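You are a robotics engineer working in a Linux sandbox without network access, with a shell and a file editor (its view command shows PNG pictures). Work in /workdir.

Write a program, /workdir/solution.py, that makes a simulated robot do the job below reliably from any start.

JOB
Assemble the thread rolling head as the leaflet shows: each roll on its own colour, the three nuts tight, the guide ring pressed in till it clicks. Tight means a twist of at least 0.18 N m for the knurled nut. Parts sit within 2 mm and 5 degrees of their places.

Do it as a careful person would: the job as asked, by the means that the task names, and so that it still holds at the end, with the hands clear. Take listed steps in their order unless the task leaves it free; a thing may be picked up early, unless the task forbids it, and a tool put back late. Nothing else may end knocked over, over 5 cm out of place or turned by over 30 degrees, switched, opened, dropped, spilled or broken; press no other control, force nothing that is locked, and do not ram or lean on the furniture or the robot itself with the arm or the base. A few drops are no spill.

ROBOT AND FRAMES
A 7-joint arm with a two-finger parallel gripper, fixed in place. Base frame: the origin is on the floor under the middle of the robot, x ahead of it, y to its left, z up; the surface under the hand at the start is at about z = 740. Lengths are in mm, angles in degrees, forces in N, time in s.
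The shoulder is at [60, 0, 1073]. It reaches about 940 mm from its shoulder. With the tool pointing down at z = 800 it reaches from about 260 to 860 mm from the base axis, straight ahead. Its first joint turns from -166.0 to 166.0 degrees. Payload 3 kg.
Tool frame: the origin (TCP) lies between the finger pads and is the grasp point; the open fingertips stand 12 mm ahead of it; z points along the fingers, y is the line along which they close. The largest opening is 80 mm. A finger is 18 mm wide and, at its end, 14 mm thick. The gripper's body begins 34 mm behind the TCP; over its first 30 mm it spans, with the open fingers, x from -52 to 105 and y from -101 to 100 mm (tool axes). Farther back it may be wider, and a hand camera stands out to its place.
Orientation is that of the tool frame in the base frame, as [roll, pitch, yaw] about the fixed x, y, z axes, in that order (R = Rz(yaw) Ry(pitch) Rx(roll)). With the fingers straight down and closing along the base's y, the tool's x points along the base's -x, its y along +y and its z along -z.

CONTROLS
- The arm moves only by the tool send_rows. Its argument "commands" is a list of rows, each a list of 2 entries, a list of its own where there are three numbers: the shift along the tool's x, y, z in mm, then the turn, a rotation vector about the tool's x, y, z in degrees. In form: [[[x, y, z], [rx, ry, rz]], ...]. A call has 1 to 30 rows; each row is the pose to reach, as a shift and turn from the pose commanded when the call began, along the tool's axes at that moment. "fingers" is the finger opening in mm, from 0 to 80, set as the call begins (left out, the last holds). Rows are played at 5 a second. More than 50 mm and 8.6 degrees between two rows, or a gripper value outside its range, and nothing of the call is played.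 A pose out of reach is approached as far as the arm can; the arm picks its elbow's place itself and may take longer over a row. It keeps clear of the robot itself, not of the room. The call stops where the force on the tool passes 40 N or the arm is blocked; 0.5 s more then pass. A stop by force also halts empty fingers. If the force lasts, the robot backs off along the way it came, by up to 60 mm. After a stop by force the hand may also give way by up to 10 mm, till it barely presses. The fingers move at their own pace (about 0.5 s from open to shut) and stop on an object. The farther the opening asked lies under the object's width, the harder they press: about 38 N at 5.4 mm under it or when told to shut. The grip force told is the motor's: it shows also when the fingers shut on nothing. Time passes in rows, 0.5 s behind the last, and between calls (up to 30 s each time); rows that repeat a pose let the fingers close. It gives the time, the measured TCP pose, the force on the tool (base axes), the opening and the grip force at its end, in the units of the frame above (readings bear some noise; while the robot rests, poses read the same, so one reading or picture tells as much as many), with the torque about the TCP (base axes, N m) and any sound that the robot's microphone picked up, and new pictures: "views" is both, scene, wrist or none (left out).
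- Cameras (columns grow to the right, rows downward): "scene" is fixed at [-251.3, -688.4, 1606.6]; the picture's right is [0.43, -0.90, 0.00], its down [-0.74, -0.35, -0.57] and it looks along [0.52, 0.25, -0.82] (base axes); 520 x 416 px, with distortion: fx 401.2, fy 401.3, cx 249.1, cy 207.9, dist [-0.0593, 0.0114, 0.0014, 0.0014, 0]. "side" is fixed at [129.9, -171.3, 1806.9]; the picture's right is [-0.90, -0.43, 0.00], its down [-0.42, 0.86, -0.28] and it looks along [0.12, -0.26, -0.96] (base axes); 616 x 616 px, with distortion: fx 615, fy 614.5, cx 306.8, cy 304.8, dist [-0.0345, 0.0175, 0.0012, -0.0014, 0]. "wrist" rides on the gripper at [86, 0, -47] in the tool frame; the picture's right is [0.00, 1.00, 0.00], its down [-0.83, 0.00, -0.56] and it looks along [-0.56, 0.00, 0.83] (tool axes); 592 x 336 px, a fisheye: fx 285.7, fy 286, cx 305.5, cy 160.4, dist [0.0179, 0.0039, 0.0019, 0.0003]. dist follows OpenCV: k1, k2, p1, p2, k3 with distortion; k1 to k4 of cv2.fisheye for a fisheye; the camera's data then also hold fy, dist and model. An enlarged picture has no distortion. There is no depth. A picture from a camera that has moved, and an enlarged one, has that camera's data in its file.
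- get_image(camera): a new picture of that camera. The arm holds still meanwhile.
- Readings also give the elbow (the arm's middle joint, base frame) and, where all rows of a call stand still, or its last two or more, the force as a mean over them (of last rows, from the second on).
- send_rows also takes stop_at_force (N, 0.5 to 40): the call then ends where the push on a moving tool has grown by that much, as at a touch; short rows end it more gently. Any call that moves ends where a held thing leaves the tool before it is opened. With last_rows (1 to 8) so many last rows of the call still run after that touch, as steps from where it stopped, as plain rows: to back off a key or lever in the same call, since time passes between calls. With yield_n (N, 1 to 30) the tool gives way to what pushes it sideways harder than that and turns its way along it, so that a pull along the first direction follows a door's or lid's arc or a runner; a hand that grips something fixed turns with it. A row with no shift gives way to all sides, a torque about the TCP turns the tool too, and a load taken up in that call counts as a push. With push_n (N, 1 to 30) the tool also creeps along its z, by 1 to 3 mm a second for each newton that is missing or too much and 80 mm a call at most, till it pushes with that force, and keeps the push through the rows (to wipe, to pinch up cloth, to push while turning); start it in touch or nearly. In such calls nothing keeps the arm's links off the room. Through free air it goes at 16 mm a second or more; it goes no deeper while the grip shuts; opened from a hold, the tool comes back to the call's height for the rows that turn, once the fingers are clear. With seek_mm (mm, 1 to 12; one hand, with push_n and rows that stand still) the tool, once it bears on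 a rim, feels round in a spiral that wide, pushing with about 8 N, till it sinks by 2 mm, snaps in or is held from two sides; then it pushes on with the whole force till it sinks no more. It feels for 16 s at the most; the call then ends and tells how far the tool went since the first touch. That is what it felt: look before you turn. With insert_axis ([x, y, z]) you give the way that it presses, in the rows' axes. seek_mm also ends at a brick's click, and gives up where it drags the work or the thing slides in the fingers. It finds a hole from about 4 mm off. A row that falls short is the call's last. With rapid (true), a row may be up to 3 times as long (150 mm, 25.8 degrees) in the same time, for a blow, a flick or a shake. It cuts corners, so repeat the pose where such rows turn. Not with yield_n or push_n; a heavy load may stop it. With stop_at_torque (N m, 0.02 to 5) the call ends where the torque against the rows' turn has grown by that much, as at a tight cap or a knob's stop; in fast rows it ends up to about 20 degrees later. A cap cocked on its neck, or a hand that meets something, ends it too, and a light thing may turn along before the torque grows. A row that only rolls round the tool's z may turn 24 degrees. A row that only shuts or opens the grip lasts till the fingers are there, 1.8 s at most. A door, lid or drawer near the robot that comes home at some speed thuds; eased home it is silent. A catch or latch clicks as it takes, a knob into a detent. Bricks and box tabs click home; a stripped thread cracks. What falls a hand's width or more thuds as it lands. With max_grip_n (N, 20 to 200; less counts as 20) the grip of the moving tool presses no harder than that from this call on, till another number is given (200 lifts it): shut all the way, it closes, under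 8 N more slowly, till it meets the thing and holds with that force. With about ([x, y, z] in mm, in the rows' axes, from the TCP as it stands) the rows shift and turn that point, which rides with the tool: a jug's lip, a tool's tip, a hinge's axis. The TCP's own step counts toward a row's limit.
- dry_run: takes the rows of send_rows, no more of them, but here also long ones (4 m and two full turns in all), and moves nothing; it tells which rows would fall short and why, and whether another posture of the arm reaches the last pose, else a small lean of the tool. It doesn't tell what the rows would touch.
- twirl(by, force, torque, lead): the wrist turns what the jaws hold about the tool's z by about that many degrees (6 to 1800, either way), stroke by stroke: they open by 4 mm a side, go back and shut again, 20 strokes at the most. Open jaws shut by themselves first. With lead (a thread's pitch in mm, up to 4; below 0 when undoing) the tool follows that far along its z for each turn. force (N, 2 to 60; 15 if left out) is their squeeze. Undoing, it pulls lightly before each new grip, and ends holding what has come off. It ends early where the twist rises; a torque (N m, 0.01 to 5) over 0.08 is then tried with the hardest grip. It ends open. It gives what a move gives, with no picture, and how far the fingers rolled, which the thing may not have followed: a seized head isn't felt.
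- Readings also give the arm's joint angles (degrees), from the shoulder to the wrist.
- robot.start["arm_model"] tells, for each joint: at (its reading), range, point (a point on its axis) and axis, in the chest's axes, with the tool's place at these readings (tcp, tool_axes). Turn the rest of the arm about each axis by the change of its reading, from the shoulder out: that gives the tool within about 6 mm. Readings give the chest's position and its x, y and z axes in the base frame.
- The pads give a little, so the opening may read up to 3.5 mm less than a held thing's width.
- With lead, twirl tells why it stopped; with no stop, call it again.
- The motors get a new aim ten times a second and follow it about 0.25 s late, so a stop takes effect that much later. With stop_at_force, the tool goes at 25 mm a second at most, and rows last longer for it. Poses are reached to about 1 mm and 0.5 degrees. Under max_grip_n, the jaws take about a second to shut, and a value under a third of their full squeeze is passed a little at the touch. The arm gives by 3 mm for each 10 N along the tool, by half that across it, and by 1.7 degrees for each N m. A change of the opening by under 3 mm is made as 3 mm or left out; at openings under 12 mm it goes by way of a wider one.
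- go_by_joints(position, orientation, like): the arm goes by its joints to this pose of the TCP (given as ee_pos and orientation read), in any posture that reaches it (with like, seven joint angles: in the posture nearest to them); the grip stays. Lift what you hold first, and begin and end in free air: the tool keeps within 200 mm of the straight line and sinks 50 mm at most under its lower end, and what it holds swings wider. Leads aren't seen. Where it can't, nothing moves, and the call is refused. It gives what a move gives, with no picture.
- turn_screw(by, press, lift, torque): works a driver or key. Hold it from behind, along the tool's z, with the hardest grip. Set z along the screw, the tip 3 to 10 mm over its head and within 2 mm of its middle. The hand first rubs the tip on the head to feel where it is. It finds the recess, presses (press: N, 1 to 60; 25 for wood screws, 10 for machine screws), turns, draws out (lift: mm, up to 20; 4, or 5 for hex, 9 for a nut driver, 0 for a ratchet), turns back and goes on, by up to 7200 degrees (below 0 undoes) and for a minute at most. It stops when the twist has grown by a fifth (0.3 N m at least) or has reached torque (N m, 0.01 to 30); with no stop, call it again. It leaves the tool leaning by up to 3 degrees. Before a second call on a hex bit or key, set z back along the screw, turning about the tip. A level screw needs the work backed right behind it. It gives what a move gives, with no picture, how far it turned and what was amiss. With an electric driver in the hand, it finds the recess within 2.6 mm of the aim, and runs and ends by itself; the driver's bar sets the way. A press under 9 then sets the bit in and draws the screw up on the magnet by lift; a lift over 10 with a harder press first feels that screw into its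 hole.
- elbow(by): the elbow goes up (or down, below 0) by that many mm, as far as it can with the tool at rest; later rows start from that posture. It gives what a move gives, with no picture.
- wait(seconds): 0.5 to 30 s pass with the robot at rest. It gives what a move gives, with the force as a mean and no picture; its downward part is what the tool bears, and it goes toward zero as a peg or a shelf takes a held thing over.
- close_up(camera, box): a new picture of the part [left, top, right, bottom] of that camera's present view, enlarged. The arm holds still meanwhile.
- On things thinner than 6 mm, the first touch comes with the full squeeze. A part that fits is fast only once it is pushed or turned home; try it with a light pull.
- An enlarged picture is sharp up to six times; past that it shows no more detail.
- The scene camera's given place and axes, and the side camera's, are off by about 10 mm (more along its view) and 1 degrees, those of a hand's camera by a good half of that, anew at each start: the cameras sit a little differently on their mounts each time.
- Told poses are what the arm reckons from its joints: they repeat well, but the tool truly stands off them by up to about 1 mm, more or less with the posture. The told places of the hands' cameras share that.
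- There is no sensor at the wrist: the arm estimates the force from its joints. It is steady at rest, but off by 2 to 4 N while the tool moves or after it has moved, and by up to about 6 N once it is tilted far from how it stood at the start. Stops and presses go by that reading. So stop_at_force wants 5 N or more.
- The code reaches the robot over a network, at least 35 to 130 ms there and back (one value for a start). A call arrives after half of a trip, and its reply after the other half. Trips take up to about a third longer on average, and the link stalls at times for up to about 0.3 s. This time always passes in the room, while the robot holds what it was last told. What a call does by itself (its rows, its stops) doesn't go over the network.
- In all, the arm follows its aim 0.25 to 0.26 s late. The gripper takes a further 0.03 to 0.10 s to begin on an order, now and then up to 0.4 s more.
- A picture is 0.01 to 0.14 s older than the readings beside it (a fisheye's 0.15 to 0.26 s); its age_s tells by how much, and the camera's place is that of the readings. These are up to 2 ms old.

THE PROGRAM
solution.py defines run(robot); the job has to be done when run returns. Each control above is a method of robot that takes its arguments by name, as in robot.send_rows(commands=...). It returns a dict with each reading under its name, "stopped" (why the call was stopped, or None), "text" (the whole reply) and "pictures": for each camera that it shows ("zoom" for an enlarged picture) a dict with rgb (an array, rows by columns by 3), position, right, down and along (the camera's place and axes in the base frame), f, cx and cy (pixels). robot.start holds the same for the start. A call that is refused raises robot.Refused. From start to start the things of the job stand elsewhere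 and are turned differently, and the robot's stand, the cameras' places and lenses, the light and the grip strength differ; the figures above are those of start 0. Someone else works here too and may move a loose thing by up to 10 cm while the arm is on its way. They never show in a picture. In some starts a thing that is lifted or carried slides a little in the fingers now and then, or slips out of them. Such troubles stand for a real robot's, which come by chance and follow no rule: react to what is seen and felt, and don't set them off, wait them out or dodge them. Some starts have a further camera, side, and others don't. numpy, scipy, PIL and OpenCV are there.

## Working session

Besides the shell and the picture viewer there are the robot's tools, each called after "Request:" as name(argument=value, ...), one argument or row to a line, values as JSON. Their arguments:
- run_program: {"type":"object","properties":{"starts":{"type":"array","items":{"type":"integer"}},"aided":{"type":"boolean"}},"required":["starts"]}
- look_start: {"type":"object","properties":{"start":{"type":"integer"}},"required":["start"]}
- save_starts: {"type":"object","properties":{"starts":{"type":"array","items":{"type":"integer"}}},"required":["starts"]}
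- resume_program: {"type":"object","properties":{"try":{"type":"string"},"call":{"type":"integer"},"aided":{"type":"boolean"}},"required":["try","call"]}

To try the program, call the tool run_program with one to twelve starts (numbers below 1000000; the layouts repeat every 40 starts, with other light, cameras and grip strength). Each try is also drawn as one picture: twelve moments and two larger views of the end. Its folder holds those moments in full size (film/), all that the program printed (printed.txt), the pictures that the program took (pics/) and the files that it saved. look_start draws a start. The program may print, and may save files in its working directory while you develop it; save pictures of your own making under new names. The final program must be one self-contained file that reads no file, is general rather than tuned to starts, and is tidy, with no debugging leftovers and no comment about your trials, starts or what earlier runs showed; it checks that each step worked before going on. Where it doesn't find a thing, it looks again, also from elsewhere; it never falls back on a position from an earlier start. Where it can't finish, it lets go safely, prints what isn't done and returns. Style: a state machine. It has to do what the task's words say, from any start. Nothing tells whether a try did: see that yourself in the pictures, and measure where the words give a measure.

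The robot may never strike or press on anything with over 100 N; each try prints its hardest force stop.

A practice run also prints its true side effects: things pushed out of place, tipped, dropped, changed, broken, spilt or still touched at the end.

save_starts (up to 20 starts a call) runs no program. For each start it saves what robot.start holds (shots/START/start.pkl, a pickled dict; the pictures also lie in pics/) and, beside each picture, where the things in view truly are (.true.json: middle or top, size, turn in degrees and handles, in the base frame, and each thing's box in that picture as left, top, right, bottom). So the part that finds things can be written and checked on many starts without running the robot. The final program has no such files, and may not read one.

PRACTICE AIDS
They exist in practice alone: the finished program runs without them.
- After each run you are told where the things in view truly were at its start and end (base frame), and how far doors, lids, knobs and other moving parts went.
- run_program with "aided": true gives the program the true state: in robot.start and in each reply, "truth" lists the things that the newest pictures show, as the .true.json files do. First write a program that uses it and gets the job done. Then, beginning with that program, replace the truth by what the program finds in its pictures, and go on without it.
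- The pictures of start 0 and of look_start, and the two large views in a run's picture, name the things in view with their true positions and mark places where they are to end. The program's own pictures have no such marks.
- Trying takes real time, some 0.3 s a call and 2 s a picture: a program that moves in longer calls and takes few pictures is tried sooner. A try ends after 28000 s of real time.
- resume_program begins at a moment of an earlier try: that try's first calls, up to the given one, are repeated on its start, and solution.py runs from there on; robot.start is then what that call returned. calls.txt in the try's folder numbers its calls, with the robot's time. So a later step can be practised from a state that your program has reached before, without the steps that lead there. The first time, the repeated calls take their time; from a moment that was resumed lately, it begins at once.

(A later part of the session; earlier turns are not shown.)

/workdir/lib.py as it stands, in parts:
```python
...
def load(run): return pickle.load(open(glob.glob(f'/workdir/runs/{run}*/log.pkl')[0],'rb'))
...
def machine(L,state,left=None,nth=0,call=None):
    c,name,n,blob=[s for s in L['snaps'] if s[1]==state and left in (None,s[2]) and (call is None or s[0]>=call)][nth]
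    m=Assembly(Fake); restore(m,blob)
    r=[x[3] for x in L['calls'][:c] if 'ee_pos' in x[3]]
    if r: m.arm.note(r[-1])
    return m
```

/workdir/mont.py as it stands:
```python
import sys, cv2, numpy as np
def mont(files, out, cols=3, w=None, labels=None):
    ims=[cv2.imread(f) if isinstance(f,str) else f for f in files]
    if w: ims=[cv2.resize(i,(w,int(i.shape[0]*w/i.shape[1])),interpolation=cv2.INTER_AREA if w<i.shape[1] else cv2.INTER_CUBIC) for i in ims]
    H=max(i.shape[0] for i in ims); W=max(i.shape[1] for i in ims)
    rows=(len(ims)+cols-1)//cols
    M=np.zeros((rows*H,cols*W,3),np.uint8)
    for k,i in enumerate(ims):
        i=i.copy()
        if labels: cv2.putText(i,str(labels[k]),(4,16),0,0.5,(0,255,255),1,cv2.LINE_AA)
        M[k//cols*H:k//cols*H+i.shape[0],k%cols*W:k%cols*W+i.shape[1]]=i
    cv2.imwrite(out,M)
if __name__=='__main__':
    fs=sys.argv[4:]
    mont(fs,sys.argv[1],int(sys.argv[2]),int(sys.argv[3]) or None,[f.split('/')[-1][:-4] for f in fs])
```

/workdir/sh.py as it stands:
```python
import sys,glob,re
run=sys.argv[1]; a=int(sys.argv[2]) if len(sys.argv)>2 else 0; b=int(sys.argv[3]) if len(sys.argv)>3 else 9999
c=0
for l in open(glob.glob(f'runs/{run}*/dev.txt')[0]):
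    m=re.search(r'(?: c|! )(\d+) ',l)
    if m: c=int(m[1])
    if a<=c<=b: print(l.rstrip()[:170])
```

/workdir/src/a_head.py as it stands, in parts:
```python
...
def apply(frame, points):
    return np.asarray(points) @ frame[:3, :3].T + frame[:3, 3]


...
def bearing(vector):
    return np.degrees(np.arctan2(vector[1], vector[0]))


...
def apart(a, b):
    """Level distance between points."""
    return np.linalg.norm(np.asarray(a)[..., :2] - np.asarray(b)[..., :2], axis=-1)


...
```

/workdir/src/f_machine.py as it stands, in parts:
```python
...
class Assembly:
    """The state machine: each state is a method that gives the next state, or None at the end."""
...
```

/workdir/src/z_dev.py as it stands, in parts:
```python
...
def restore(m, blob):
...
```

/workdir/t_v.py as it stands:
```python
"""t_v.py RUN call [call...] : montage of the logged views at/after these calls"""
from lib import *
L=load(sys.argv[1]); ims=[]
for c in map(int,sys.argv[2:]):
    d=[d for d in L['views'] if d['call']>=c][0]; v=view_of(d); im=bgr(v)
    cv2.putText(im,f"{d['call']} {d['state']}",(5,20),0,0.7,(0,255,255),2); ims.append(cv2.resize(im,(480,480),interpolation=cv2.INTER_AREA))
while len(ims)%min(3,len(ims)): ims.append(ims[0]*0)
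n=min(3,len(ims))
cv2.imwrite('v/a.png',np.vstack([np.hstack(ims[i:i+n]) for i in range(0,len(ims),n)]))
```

View /workdir/v/a.png

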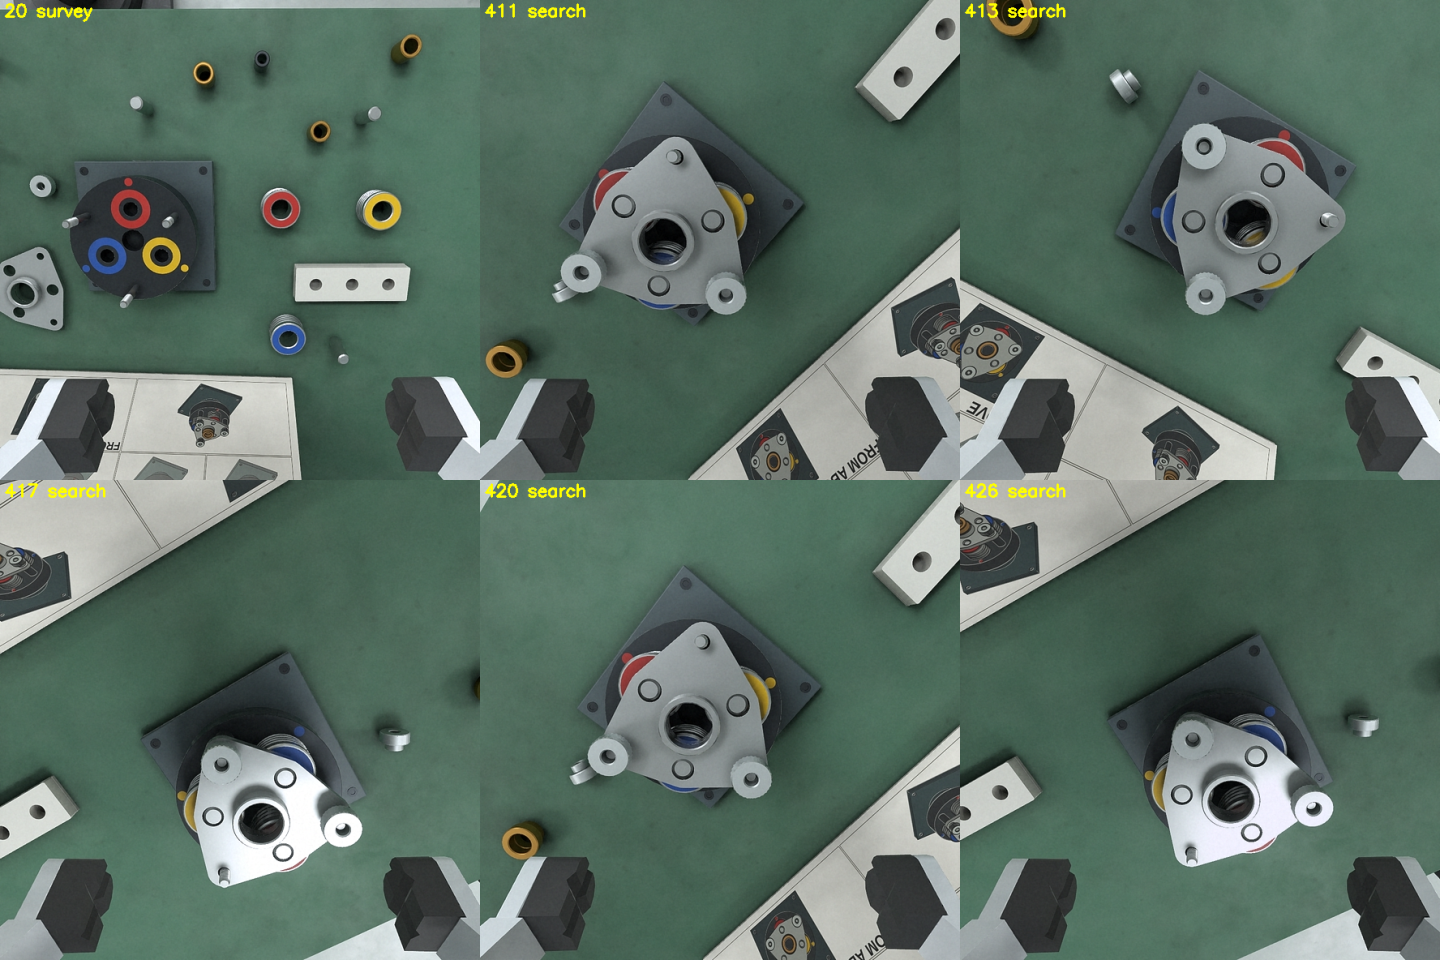

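```bash
cd /workdir && python3 sh.py 016_start9 | grep -v -e stroke -e inhand -e left -e check -e near| cut -c1-150 | sed -n 10,32p; python3 - <<'E'
from lib import *
L=load('016_start9')
print([(d['call'],d['state']) for d in L['views'] if d['call']>150][:34])
m=machine(L,'approach',6,-1)
print([(p.kind.name,p.middle,round(p.tilt),p.sureness) for p in m.bench.loose], m.body[:3,3], bearing(m.body[:3,0]))
E
python3 t_v.py 016_start9 170 180 190 200 256 260
```

```text
  ! 81 insert [302.6, 568.5, 835.5] 13.3 stopped in row 2: it sank and bears again, or is held from two sides; the commanded pose is now the measured 
choose c84 t169 bronze bush
choose c96 t190 bronze bush
choose c108 t212 bronze bush
choose c122 t238 red thread roll
choose c134 t260 blue thread roll
recover c140 t271 blue thread roll
search c142 t274 blue thread roll
choose c157 t307 blue thread roll
relay c162 t318 blue thread roll
  set down -59 25.3 [ 71. 517. 764.] 0
search c167 t331 blue thread roll
choose c170 t339 blue thread roll
choose c184 t368 yellow thread roll
choose c197 t394 spacer sleeve
choose c209 t419 spacer sleeve
choose c221 t445 spacer sleeve
recover c228 t462 spacer sleeve
search c230 t464 spacer sleeve
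choose c254 t509 spacer sleeve
approach: there is no room to take the spacer sleeve
recover c254 t509 spacer sleeve
search c255 t511 spacer sleeve
[(153, 'search'), (155, 'search'), (157, 'search'), (159, 'approach'), (170, 'search'), (173, 'approach'), (179, 'align'), (184, 'check'), (186, 'approach'), (192, 'align'), (197, 'check'), (199, 'approach'), (204, 'align'), (209, 'check'), (211, 'approach'), (216, 'align'), (221, 'check'), (224, 'approach'), (232, 'search'), (234, 'search'), (237, 'search'), (240, 'search'), (242, 'search'), (244, 'search'), (246, 'search'), (248, 'search'), (250, 'search'), (252, 'search'), (254, 'search'), (257, 'search'), (260, 'search'), (262, 'search'), (265, 'search'), (268, 'search')]
[('knurled nut', array([362.94, 427.99, 747.58]), 0, np.float64(0.8441816647494886)), ('knurled nut', array([288.53, 356.86, 747.58]), 0, np.float64(0.8341635983107983)), ('head plate', array([461.07, 390.38, 747.58]), 0, np.float64(0.7943268395162872)), ('knurled nut', array([399.48, 168.72, 747.58]), 0, np.float64(0.844834695721811)), ('guide ring', array([517.93, 522.07, 749.18]), 0, np.float64(0.7469806209808182)), ('spacer sleeve', array([392.36, 472.18, 747.08]), 90, np.float64(0.42343683646537805))] [311.3  537.25 809.08] -135.1787493821529
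```

View /workdir/v/a.png

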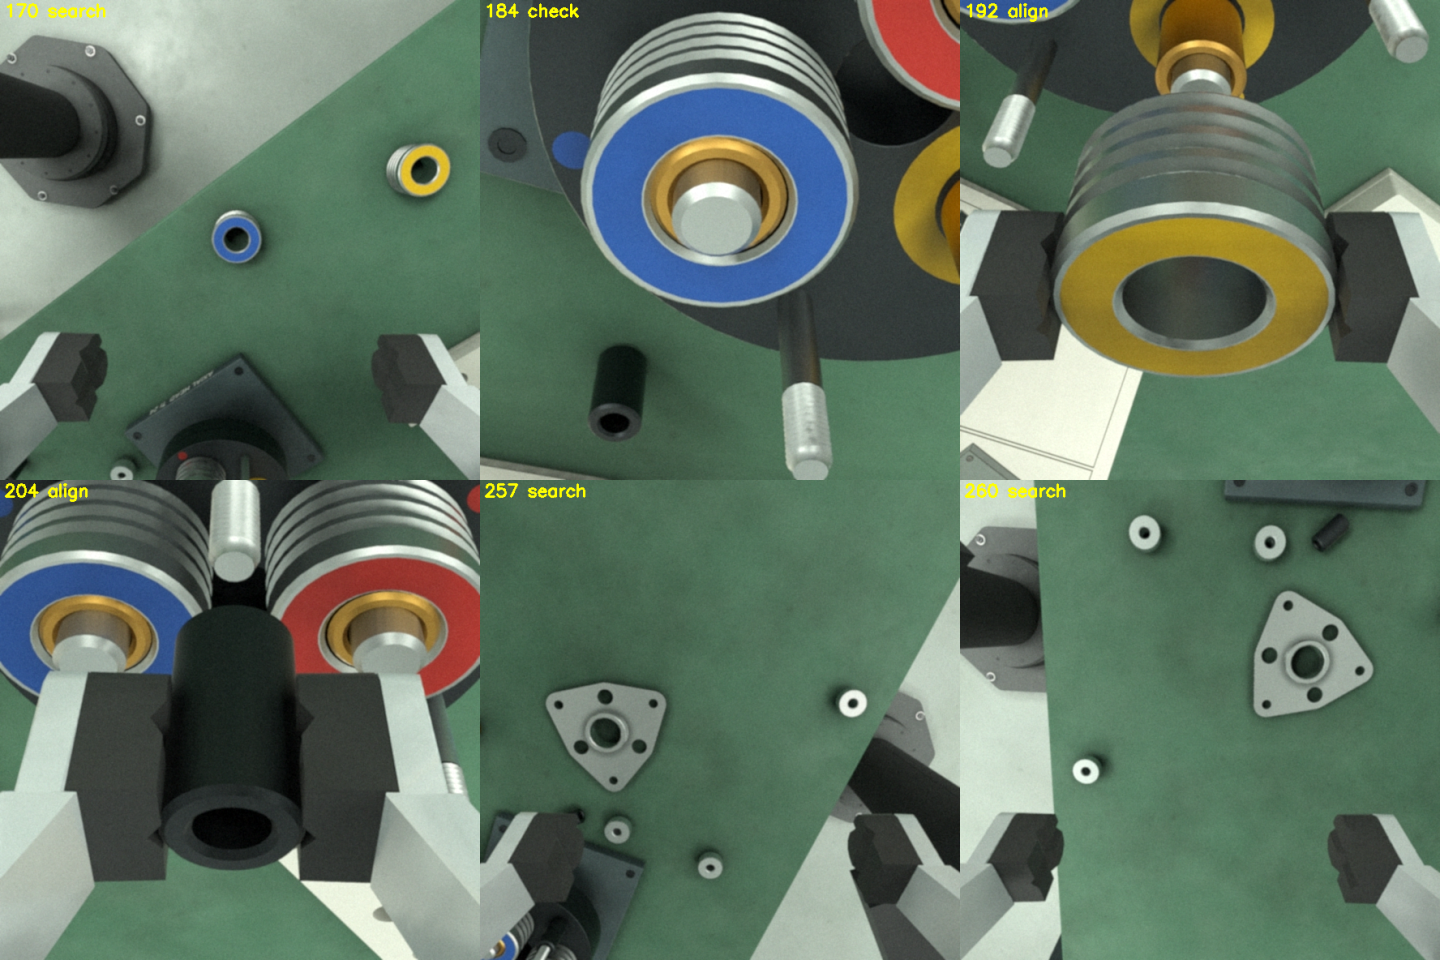

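```bash
cd /workdir && cat > t_drop.py <<'E'
"""t_drop.py RUNPREFIX: slip-outs and where the part was found"""
from lib import *
import os
for pre in sys.argv[1:]:
  for f in sorted(glob.glob(f'runs/{pre}*/log.pkl')):
    run=f.split('/')[1]; L=pickle.load(open(f,'rb'))
    for i,(state,name,kw,r) in enumerate(L['calls']):
        if r.get('stopped') and 'left the tool' in r['stopped']:
            prev=[s for s in L['snaps'] if s[0]<=i][-1]
            m=Assembly(Fake); restore(m,prev[3]); B=np.linalg.inv(m.body)
            nxt=[s for s in L['snaps'] if s[0]>i and s[1]=='approach' and s[2]==prev[2]]
            out=''
            if nxt:
                n=Assembly(Fake); restore(n,nxt[0][3]); p=n.part
                out=f'found {apply(B,p.middle)[:2].round()} r{apart(p.middle,m.body[:3,3]):.0f} tilt {p.tilt:.0f} flew {apart(p.middle,np.array(r["ee_pos"])):.0f} calls {nxt[0][0]-i}'
            print(run[:11],i+1,state,m.part.kind.name[-7:],'from r%.0f'%apart(m.part.middle,m.body[:3,3]),'at r%.0f z%.0f'%(apart(np.array(r['ee_pos']),m.body[:3,3]),r['ee_pos'][2]-740),out)
E
python3 t_drop.py 013 014 015 016
```

```text
013_start0 359 carry led nut from r354 at r352 z196 found [129. 307.] r333 tilt 90 flew 26 calls 55
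013_start0 436 carry led nut from r297 at r297 z168 found [130. 279.] r308 tilt 0 flew 11 calls 6
013_start1 98 carry ze bush from r334 at r334 z143 found [-182. -255.] r313 tilt 0 flew 66 calls 7
013_start1 111 carry ze bush from r312 at r302 z194 found [-189. -255.] r318 tilt 0 flew 21 calls 7
013_start1 170 carry ad roll from r375 at r188 z195 found [ -18. -196.] r197 tilt 0 flew 25 calls 7
013_start1 248 carry led nut from r177 at r177 z169 found [ -0. 336.] r336 tilt 0 flew 211 calls 12
016_start12 259 relay  sleeve from r121 at r120 z112 found [173.  26.] r175 tilt 0 flew 59 calls 6
016_start12 310 carry  sleeve from r269 at r124 z195 found [110. 145.] r182 tilt 90 flew 69 calls 5
016_start12 449 carry led nut from r382 at r64 z195 found [160. 458.] r485 tilt 0 flew 462 calls 14
016_start15 91 carry ze bush from r460 at r459 z189 found [   9. -449.] r449 tilt 0 flew 15 calls 6
016_start18 240 carry led nut from r130 at r130 z122 found [-53. 299.] r303 tilt 0 flew 208 calls 6
016_start18 329 carry led nut from r374 at r374 z121 found [-200.  315.] r373 tilt 0 flew 1 calls 6
016_start6 141 carry ad roll from r207 at r115 z196 found [142.  81.] r164 tilt 0 flew 48 calls 6
016_start7 89 carry ze bush from r267 at r179 z194 found [  42. -232.] r236 tilt 0 flew 58 calls 6
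016_start7 139 carry ad roll from r384 at r384 z155 found [-112. -384.] r400 tilt 0 flew 21 calls 6
016_start7 370 carry led nut from r377 at r222 z196 found [ 67. 263.] r271 tilt 0 flew 49 calls 6
016_start8 54 carry spindle from r435 at r435 z157 found [  89. -421.] r430 tilt 0 flew 5 calls 6
016_start8 401 carry led nut from r324 at r50 z194 found [40. 95.] r103 tilt 0 flew 56 calls 8
016_start9 140 carry ad roll from r173 at r174 z186 found [ 199. -153.] r251 tilt 90 flew 97 calls 18
016_start9 228 carry  sleeve from r453 at r61 z195 found [-11. 103.] r104 tilt 90 flew 46 calls 27
```

```bash
cd /workdir && for r in 16 12 6; do echo == $r; python3 sh.py 016_start$r | grep -v -e stroke -e '^choose' -e 'check 0' | grep -B4 -A3 -e 'not seen' -e 'does not' | cut -c1-130 | head -34; done
```

```text
== 16
  set down -2 23.4 [444. 256. 764.] 0
  near 0.64 [-1.2  1.3] 20 0 0 5
  inhand 0.24 [1.03 0.16 0.03] [0. 0. 0.] w 21.2
  inhand 0.31 [1.63 0.55 0.53] [-0.  8. -0.] w 21.2
align: the bronze bush is not seen in the fingers
recover c99 t195 bronze bush
  inhand 0.24 [1.18 0.15 0.04] [0. 0. 0.] w 21.2
  inhand 0.32 [1.43 0.76 0.84] [-0.   8.1 -0. ] w 21.2
align: the bronze bush is not seen in the fingers
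recover c102 t198 bronze bush
relay c103 t200 bronze bush
  set down -2 22.3 [424. 296. 763.] 0
  near 0.67 [-1.1  1.6] 10 0 0 4
  inhand 0.26 [1.19 0.23 0.01] [0. 0. 0.] w 21.2
  inhand 0.31 [-1.58  0.59  1.09] [ 0.  -6.4  0. ] w 21.2
align: the bronze bush is not seen in the fingers
recover c114 t221 bronze bush
  inhand 0.26 [1.3  0.1  0.01] [0. 0. 0.] w 21.2
  inhand 0.37 [-0.33  0.82  0.98] [ 0.  -0.5  0. ] w 21.2
== 12
  inhand 0.49 [ 3.88 -0.45 11.81] [-0.  -3.9 -0. ] w 14.5
  left 49.6 [-0.8, 1.0, 1.3] short 0
  ! 342 insert [523.4, -143.3, 847.2] 14.5 stopped in row 2: it sank and bears again, or is held from two sides; the commanded pos
  seek left 4.8 [-1.6, 0.0, 1.1] stopped in row 2: it sank and bears again, or is held from two sides; the commanded pose is now t
insert: the spacer sleeve does not go in
recover c342 t694 spacer sleeve
relay c343 t696 spacer sleeve
  set down -4 32.9 [ 410. -150.  772.] 0
== 6
  inhand 0.70 [-0.49 -0.04  0.14] [-0.   0.1 -0. ] w 21.1
  left 2.7 [-0.5, 0.4, 1.4] short 0
  ! 86 insert [465.9, -189.4, 833.5] 20.9 stopped in row 2: it sank and bears again, or is held from two sides; the commanded pose
  seek left 2.6 [-1.1, -0.6, 0.9] stopped in row 2: it sank and bears again, or is held from two sides; the commanded pose is now 
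insert: the bronze bush does not go in
recover c86 t162 bronze bush
  inhand 0.25 [ 1.51 -0.12  0.01] [0. 0. 0.] w 20.9
  inhand 0.70 [-0.13  0.01  2.39] [-0.   0.3 -0. ] w 20.9
```

```bash
cd /workdir && python3 sh.py 016_start18 190 234 | cut -c1-150; echo; grep -h -B3 -A2 'passed its limit' runs/01[356]*/dev.txt | grep -v stroke | cut -c1-125 | head -50
```

```text
choose c190 t370 head plate
  near 0.76 [ 0.5 -0.3] 50 0 0 0
  inhand 0.60 [0.56 0.05 0.  ] [ 0.  -0.  -0.1] w 38.9
  inhand 0.61 [0.24 0.06 0.21] [ 0.  -0.  -0.1] w 38.9
  left 20.1 [-0.5, -1.0, -1.5] short 0
  ! 200 insert [549.4, 310.4, 858.9] 38.7 stopped in row 2: it sank and bears again, or is held from two sides; the commanded pose is now the measured
  seek left 2.0 [0.0, -0.6, -2.4] stopped in row 2: it sank and bears again, or is held from two sides; the commanded pose is now the measured one
insert: the head plate does not go in
recover c200 t392 head plate
  inhand 0.26 [ 1.14  0.18 -0.01] [ 0.  -0.   0.7] w 38.4
  inhand 0.38 [-0.5  -0.19  3.12] [0.  0.5 0.1] w 38.4
  left 17.9 [0.0, -0.6, -2.0] short 0
  seek left 17.6 [-1.4, 2.9, 3.0] chest axes: [[1.0, 0.0, 0.0001], [0.0, 1.0, 0.0], [-0.0001, 0.0, 1.0]]
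insert: the head plate does not go in
recover c206 t416 head plate
relay c207 t417 head plate
  set down 1 23.8 [610. 130. 763.] 0
  near 0.77 [2.3 0.2] 10 0 0 0
  ! 216 grip [613.0, 129.6, 759.3] 43.0 stopped in row 1: the force on the tool passed its limit at 40 N (the readings are from after the stop); the c
grip: the fingers do not hold the head plate
recover c216 t433 head plate
search c218 t436 head plate
choose c220 t438 head plate
  near 0.79 [0.6 0.4] 130 0 0 0
  inhand 0.57 [ 0.2  -0.04  0.  ] [ 0. -0. -0.] w 38.5
  inhand 0.57 [ 0.3  -0.04 -0.08] [ 0. -0. -0.] w 38.5
  left -0.1 [-0.4, 1.1, -1.8] short 0
  check 0.62 [ 0.7 -0.5  0.4]
choose c234 t465 knurled nut
  near 0.73 [ 0.4 -0.6] 40 0 0 0

  inhand 0.69 [ 0.56  0.15 -0.  ] [-0. -0. -2.] w 37.6
  inhand 0.69 [ 0.54  0.16 -0.  ] [-0. -0. -2.] w 37.6
  left 0.0 [-0.2, -2.3, -1.2] short 0
  ! 225 insert [488.9, 290.5, 856.0] 44.5 stopped in row 1: the force on the tool passed its limit at 40 N (the readings are 
  check 0.66 [ 0.1 -0.2  0.3]
choose c227 t440 knurled nut
--
  inhand 0.73 [-0.35 -0.33  0.  ] [0. 0. 0.] w 44.0
  inhand 0.78 [-0.87 -0.26  0.46] [-0.  0. -0.] w 44.0
  left -0.1 [-0.2, 0.0, -2.0] short 12
  ! 139 insert [567.2, -160.4, 848.0] 50.8 stopped in row 1: the force on the tool passed its limit at 40 N (the readings are
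  check 0.75 [-0.2  0.2  0.9]
choose c141 t256 spacer sleeve
--
  press 1.0 [-6.1, -4.9, 18.5] False
  press 1.0 [-7.8, -5.8, 23.0] False
  press 0.9 [-8.5, -6.1, 24.9] False
  ! 474 press [524.2, 255.2, 876.9] 15.9 stopped in row 2: the force on the tool passed its limit at 40 N (the readings are f
  press 0.3 [-0.2, -0.6, 1.0] True
  check 0.77 [ 0.1 -0.1  0. ]
--
relay c207 t417 head plate
  set down 1 23.8 [610. 130. 763.] 0
  near 0.77 [2.3 0.2] 10 0 0 0
  ! 216 grip [613.0, 129.6, 759.3] 43.0 stopped in row 1: the force on the tool passed its limit at 40 N (the readings are fr
grip: the fingers do not hold the head plate
recover c216 t433 head plate
```

```bash
cd /workdir && python3 - <<'E'
from lib import *
for run,c in (('013_start3',225),('016_start10',139),('016_start18',216)):
    L=load(run)
    for i in (c-2,c-1,c):
        s,n,kw,r=L['calls'][i]
        print(run,i+1,s,n,{k:v for k,v in kw.items() if k!='commands'},np.round(kw.get('commands',[[0]])[-1],1).tolist(),r.get('ee_pos'),r.get('force'),r.get('grip_width'),r.get('time_s'))
    print(L['calls'][c-1][3]['text'].split('\n')[-1][:400])
E
tail -5 runs/016_start10/calls.txt | cut -c1-200; ls runs/016_start10
```

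```text
013_start3 224 insert send_rows {'stop_at_force': 8} [[0.0, 0.0, 22.6], [-0.0, 0.0, -0.0]] [488.7, 290.7, 857.6] [-0.2, -2.3, -1.2] 37.6 437.7
013_start3 225 insert send_rows {'fingers': 44.8} [[0.0, 0.0, 0.0], [-0.0, 0.0, -0.0]] [488.9, 290.5, 856.0] [0.6, -3.3, 0.0] 44.5 438.6
013_start3 226 withdraw send_rows {} [[-0.1, 0.0, -53.9], [0.0, -0.0, 0.0]] [489.0, 290.1, 909.8] [0.2, -2.0, 0.1] 44.5 439.9
stopped in row 1: the force on the tool passed its limit at 40 N (the readings are from after the stop); the commanded pose is now the measured one
016_start10 138 insert send_rows {'stop_at_force': 8} [[-0.0, -0.0, 23.8], [0.0, 0.0, 0.0]] [567.0, -160.5, 846.5] [-0.2, 0.0, -2.0] 44.3 253.6
016_start10 139 insert send_rows {'fingers': 51.0} [[-0.0, 0.0, 0.0], [0.0, 0.0, 0.0]] [567.2, -160.4, 848.0] [-2.3, 1.1, 2.6] 50.8 254.4
016_start10 140 withdraw send_rows {} [[-0.2, 0.0, -62.3], [0.0, 0.0, 0.0]] [566.6, -160.9, 908.7] [0.7, -0.6, -1.0] 51.1 255.8
stopped in row 1: the force on the tool passed its limit at 40 N (the readings are from after the stop); the commanded pose is now the measured one
016_start18 215 grip send_rows {'stop_at_force': 10} [[0.0, -0.0, 20.5], [-0.0, -0.0, -0.0]] [612.7, 129.7, 759.5] [-0.6, 0.2, 0.3] 54.4 431.7
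016_start18 216 grip send_rows {'fingers': 0.0} [[0.0, 0.0, 0.0], [-0.0, -0.0, -0.0]] [613.0, 129.6, 759.3] [-0.5, -0.6, 0.5] 43.0 432.6
016_start18 217 recover send_rows {'fingers': 51.0} [[0.0, -0.0, 0.0], [-0.0, -0.0, 0.0]] [612.9, 129.7, 759.5] [-0.3, -0.9, 0.7] 51.1 433.7
stopped in row 1: the force on the tool passed its limit at 40 N (the readings are from after the stop); the commanded pose is now the measured one
435 806.9 s send_rows
436 808.1 s send_rows
437 809.2 s send_rows
438 809.4 s close_up
439 810.5 s send_rows
calls.txt
dev.txt
film
film.png
log.pkl
pics
printed.txt
solution.py
```

```bash
cd /workdir && python3 sh.py 016_start12 160 360 | cut -c1-110 | grep -v -e 'check 0' | head -90; python3 t_v.py 016_start12 324 330 336 340 345 350
```

```text
relay c168 t326 spacer sleeve
  set down 22 24.0 [ 430. -190.  764.] 0
  near 0.70 [0.6 0.3] 30 16 0 0
relay c177 t344 spacer sleeve
  set down 17 23.4 [ 430. -190.  763.] 0
  near 0.72 [-0.   0.2] 20 22 0 0
relay c186 t363 spacer sleeve
  set down 21 24.6 [ 430. -190.  764.] 0
  near 0.72 [ 0.1 -0.2] 20 22 0 0
relay c195 t381 spacer sleeve
  set down 22 24.6 [ 430. -190.  764.] 0
  near 0.70 [-0.3  0. ] 20 22 0 0
relay c204 t400 spacer sleeve
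  set down 22 24.8 [ 430. -190.  764.] 0
  near 0.71 [ 0.4 -0.2] 20 22 0 0
relay c213 t418 spacer sleeve
  set down 22 24.8 [ 430. -190.  764.] 0
  near 0.70 [-0.3 -0.1] 20 22 0 0
relay c222 t437 spacer sleeve
  set down 22 24.2 [ 430. -190.  764.] 0
  near 0.68 [-0.3 -0.2] 20 22 0 1
relay c231 t455 spacer sleeve
  set down 21 24.7 [ 430. -190.  764.] 0
  near 0.70 [0.  0.1] 20 22 0 0
relay c240 t474 spacer sleeve
  set down 23 24.2 [ 430. -190.  764.] 0
  near 0.68 [0.  0.1] 20 22 0 1
relay c249 t492 spacer sleeve
  set down 22 24.6 [ 430. -190.  764.] 0
  near 0.69 [-1.1  0.3] 20 22 0 1
relay c258 t510 spacer sleeve
  set down 21 24.4 [ 430. -190.  764.] 0
  ! 259 relay [430.0, -190.0, 852.4] 0.0 stopped in row 14: the held thing left the tool; the commanded pose i
relay: the arm did not get there (stopped in row 14: the held thing left the tool; the commanded pose is now t
recover c259 t514 spacer sleeve
search c261 t516 spacer sleeve
choose c264 t523 spacer sleeve
  near 0.79 [ 0.5 -0. ] 20 0 0 0
  inhand 0.63 [ 0.54 -0.09 -0.  ] [0. 0. 0.] w 15.1
  inhand 0.63 [ 0.3  -0.09  0.14] [-0.   0.1 -0. ] w 15.1
  left -0.1 [-1.8, 1.0, 5.8] short 0
choose c278 t553 spacer sleeve
  near 0.76 [ 0.3 -0.1] 20 0 0 0
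  inhand 0.70 [-0.28  0.02  0.  ] [0. 0. 0.] w 15.1
  inhand 0.71 [-0.02  0.   -0.12] [-0.   0.1 -0. ] w 15.1
  left -0.1 [0.3, 1.3, 2.3] short 0
choose c292 t581 spacer sleeve
  near 0.71 [-0.4 -4.4] 33 22 0 90
relay c297 t590 spacer sleeve
  set down -57 23.1 [ 350. -370.  763.] 0
search c302 t603 spacer sleeve
choose c304 t606 spacer sleeve
  near 0.78 [-0.3  0.3] 20 0 0 0
  ! 310 carry [452.7, -266.7, 935.2] 0.0 stopped in row 12: the held thing left the tool; the commanded pose i
carry: the arm did not get there (stopped in row 12: the held thing left the tool; the commanded pose is now t
recover c310 t618 spacer sleeve
search c312 t620 spacer sleeve
choose c314 t625 spacer sleeve
  near 0.66 [-4.1 -5.3] 8 22 0 90
relay c320 t637 spacer sleeve
  set down -58 24.2 [ 350. -330.  764.] 0
search c325 t649 spacer sleeve
choose c328 t656 spacer sleeve
  near 0.77 [ 0.4 -0.1] 20 0 0 0
  inhand 0.12 [ 0.94 -0.1  -0.  ] [0. 0. 0.] w 14.5
  inhand 0.49 [ 3.88 -0.45 11.81] [-0.  -3.9 -0. ] w 14.5
  left 49.6 [-0.8, 1.0, 1.3] short 0
  ! 342 insert [523.4, -143.3, 847.2] 14.5 stopped in row 2: it sank and bears again, or is held from two side
  seek left 4.8 [-1.6, 0.0, 1.1] stopped in row 2: it sank and bears again, or is held from two sides; the com
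insert: the spacer sleeve does not go in
recover c342 t694 spacer sleeve
relay c343 t696 spacer sleeve
  set down -4 32.9 [ 410. -150.  772.] 0
  near 0.78 [ 4.1 -1.8] 20 0 0 0
  inhand 0.62 [-1.03 -0.18  0.  ] [0. 0. 0.] w 15.1
  inhand 0.64 [-1.13 -0.17 -0.01] [-0.  -0.3  0. ] w 15.1
  left 0.2 [-2.2, 0.7, 4.3] short 0
choose c360 t732 head plate
  near 0.74 [0.5 1.6] 10 0 0 0
  inhand 0.60 [-0.2  -0.08  0.  ] [ 0. -0.  0.] w 38.6
  inhand 0.61 [-0.01 -0.07 -0.2 ] [-0.  -0.2  0. ] w 38.6
  left -0.1 [-2.2, 0.4, 2.6] short 0
```

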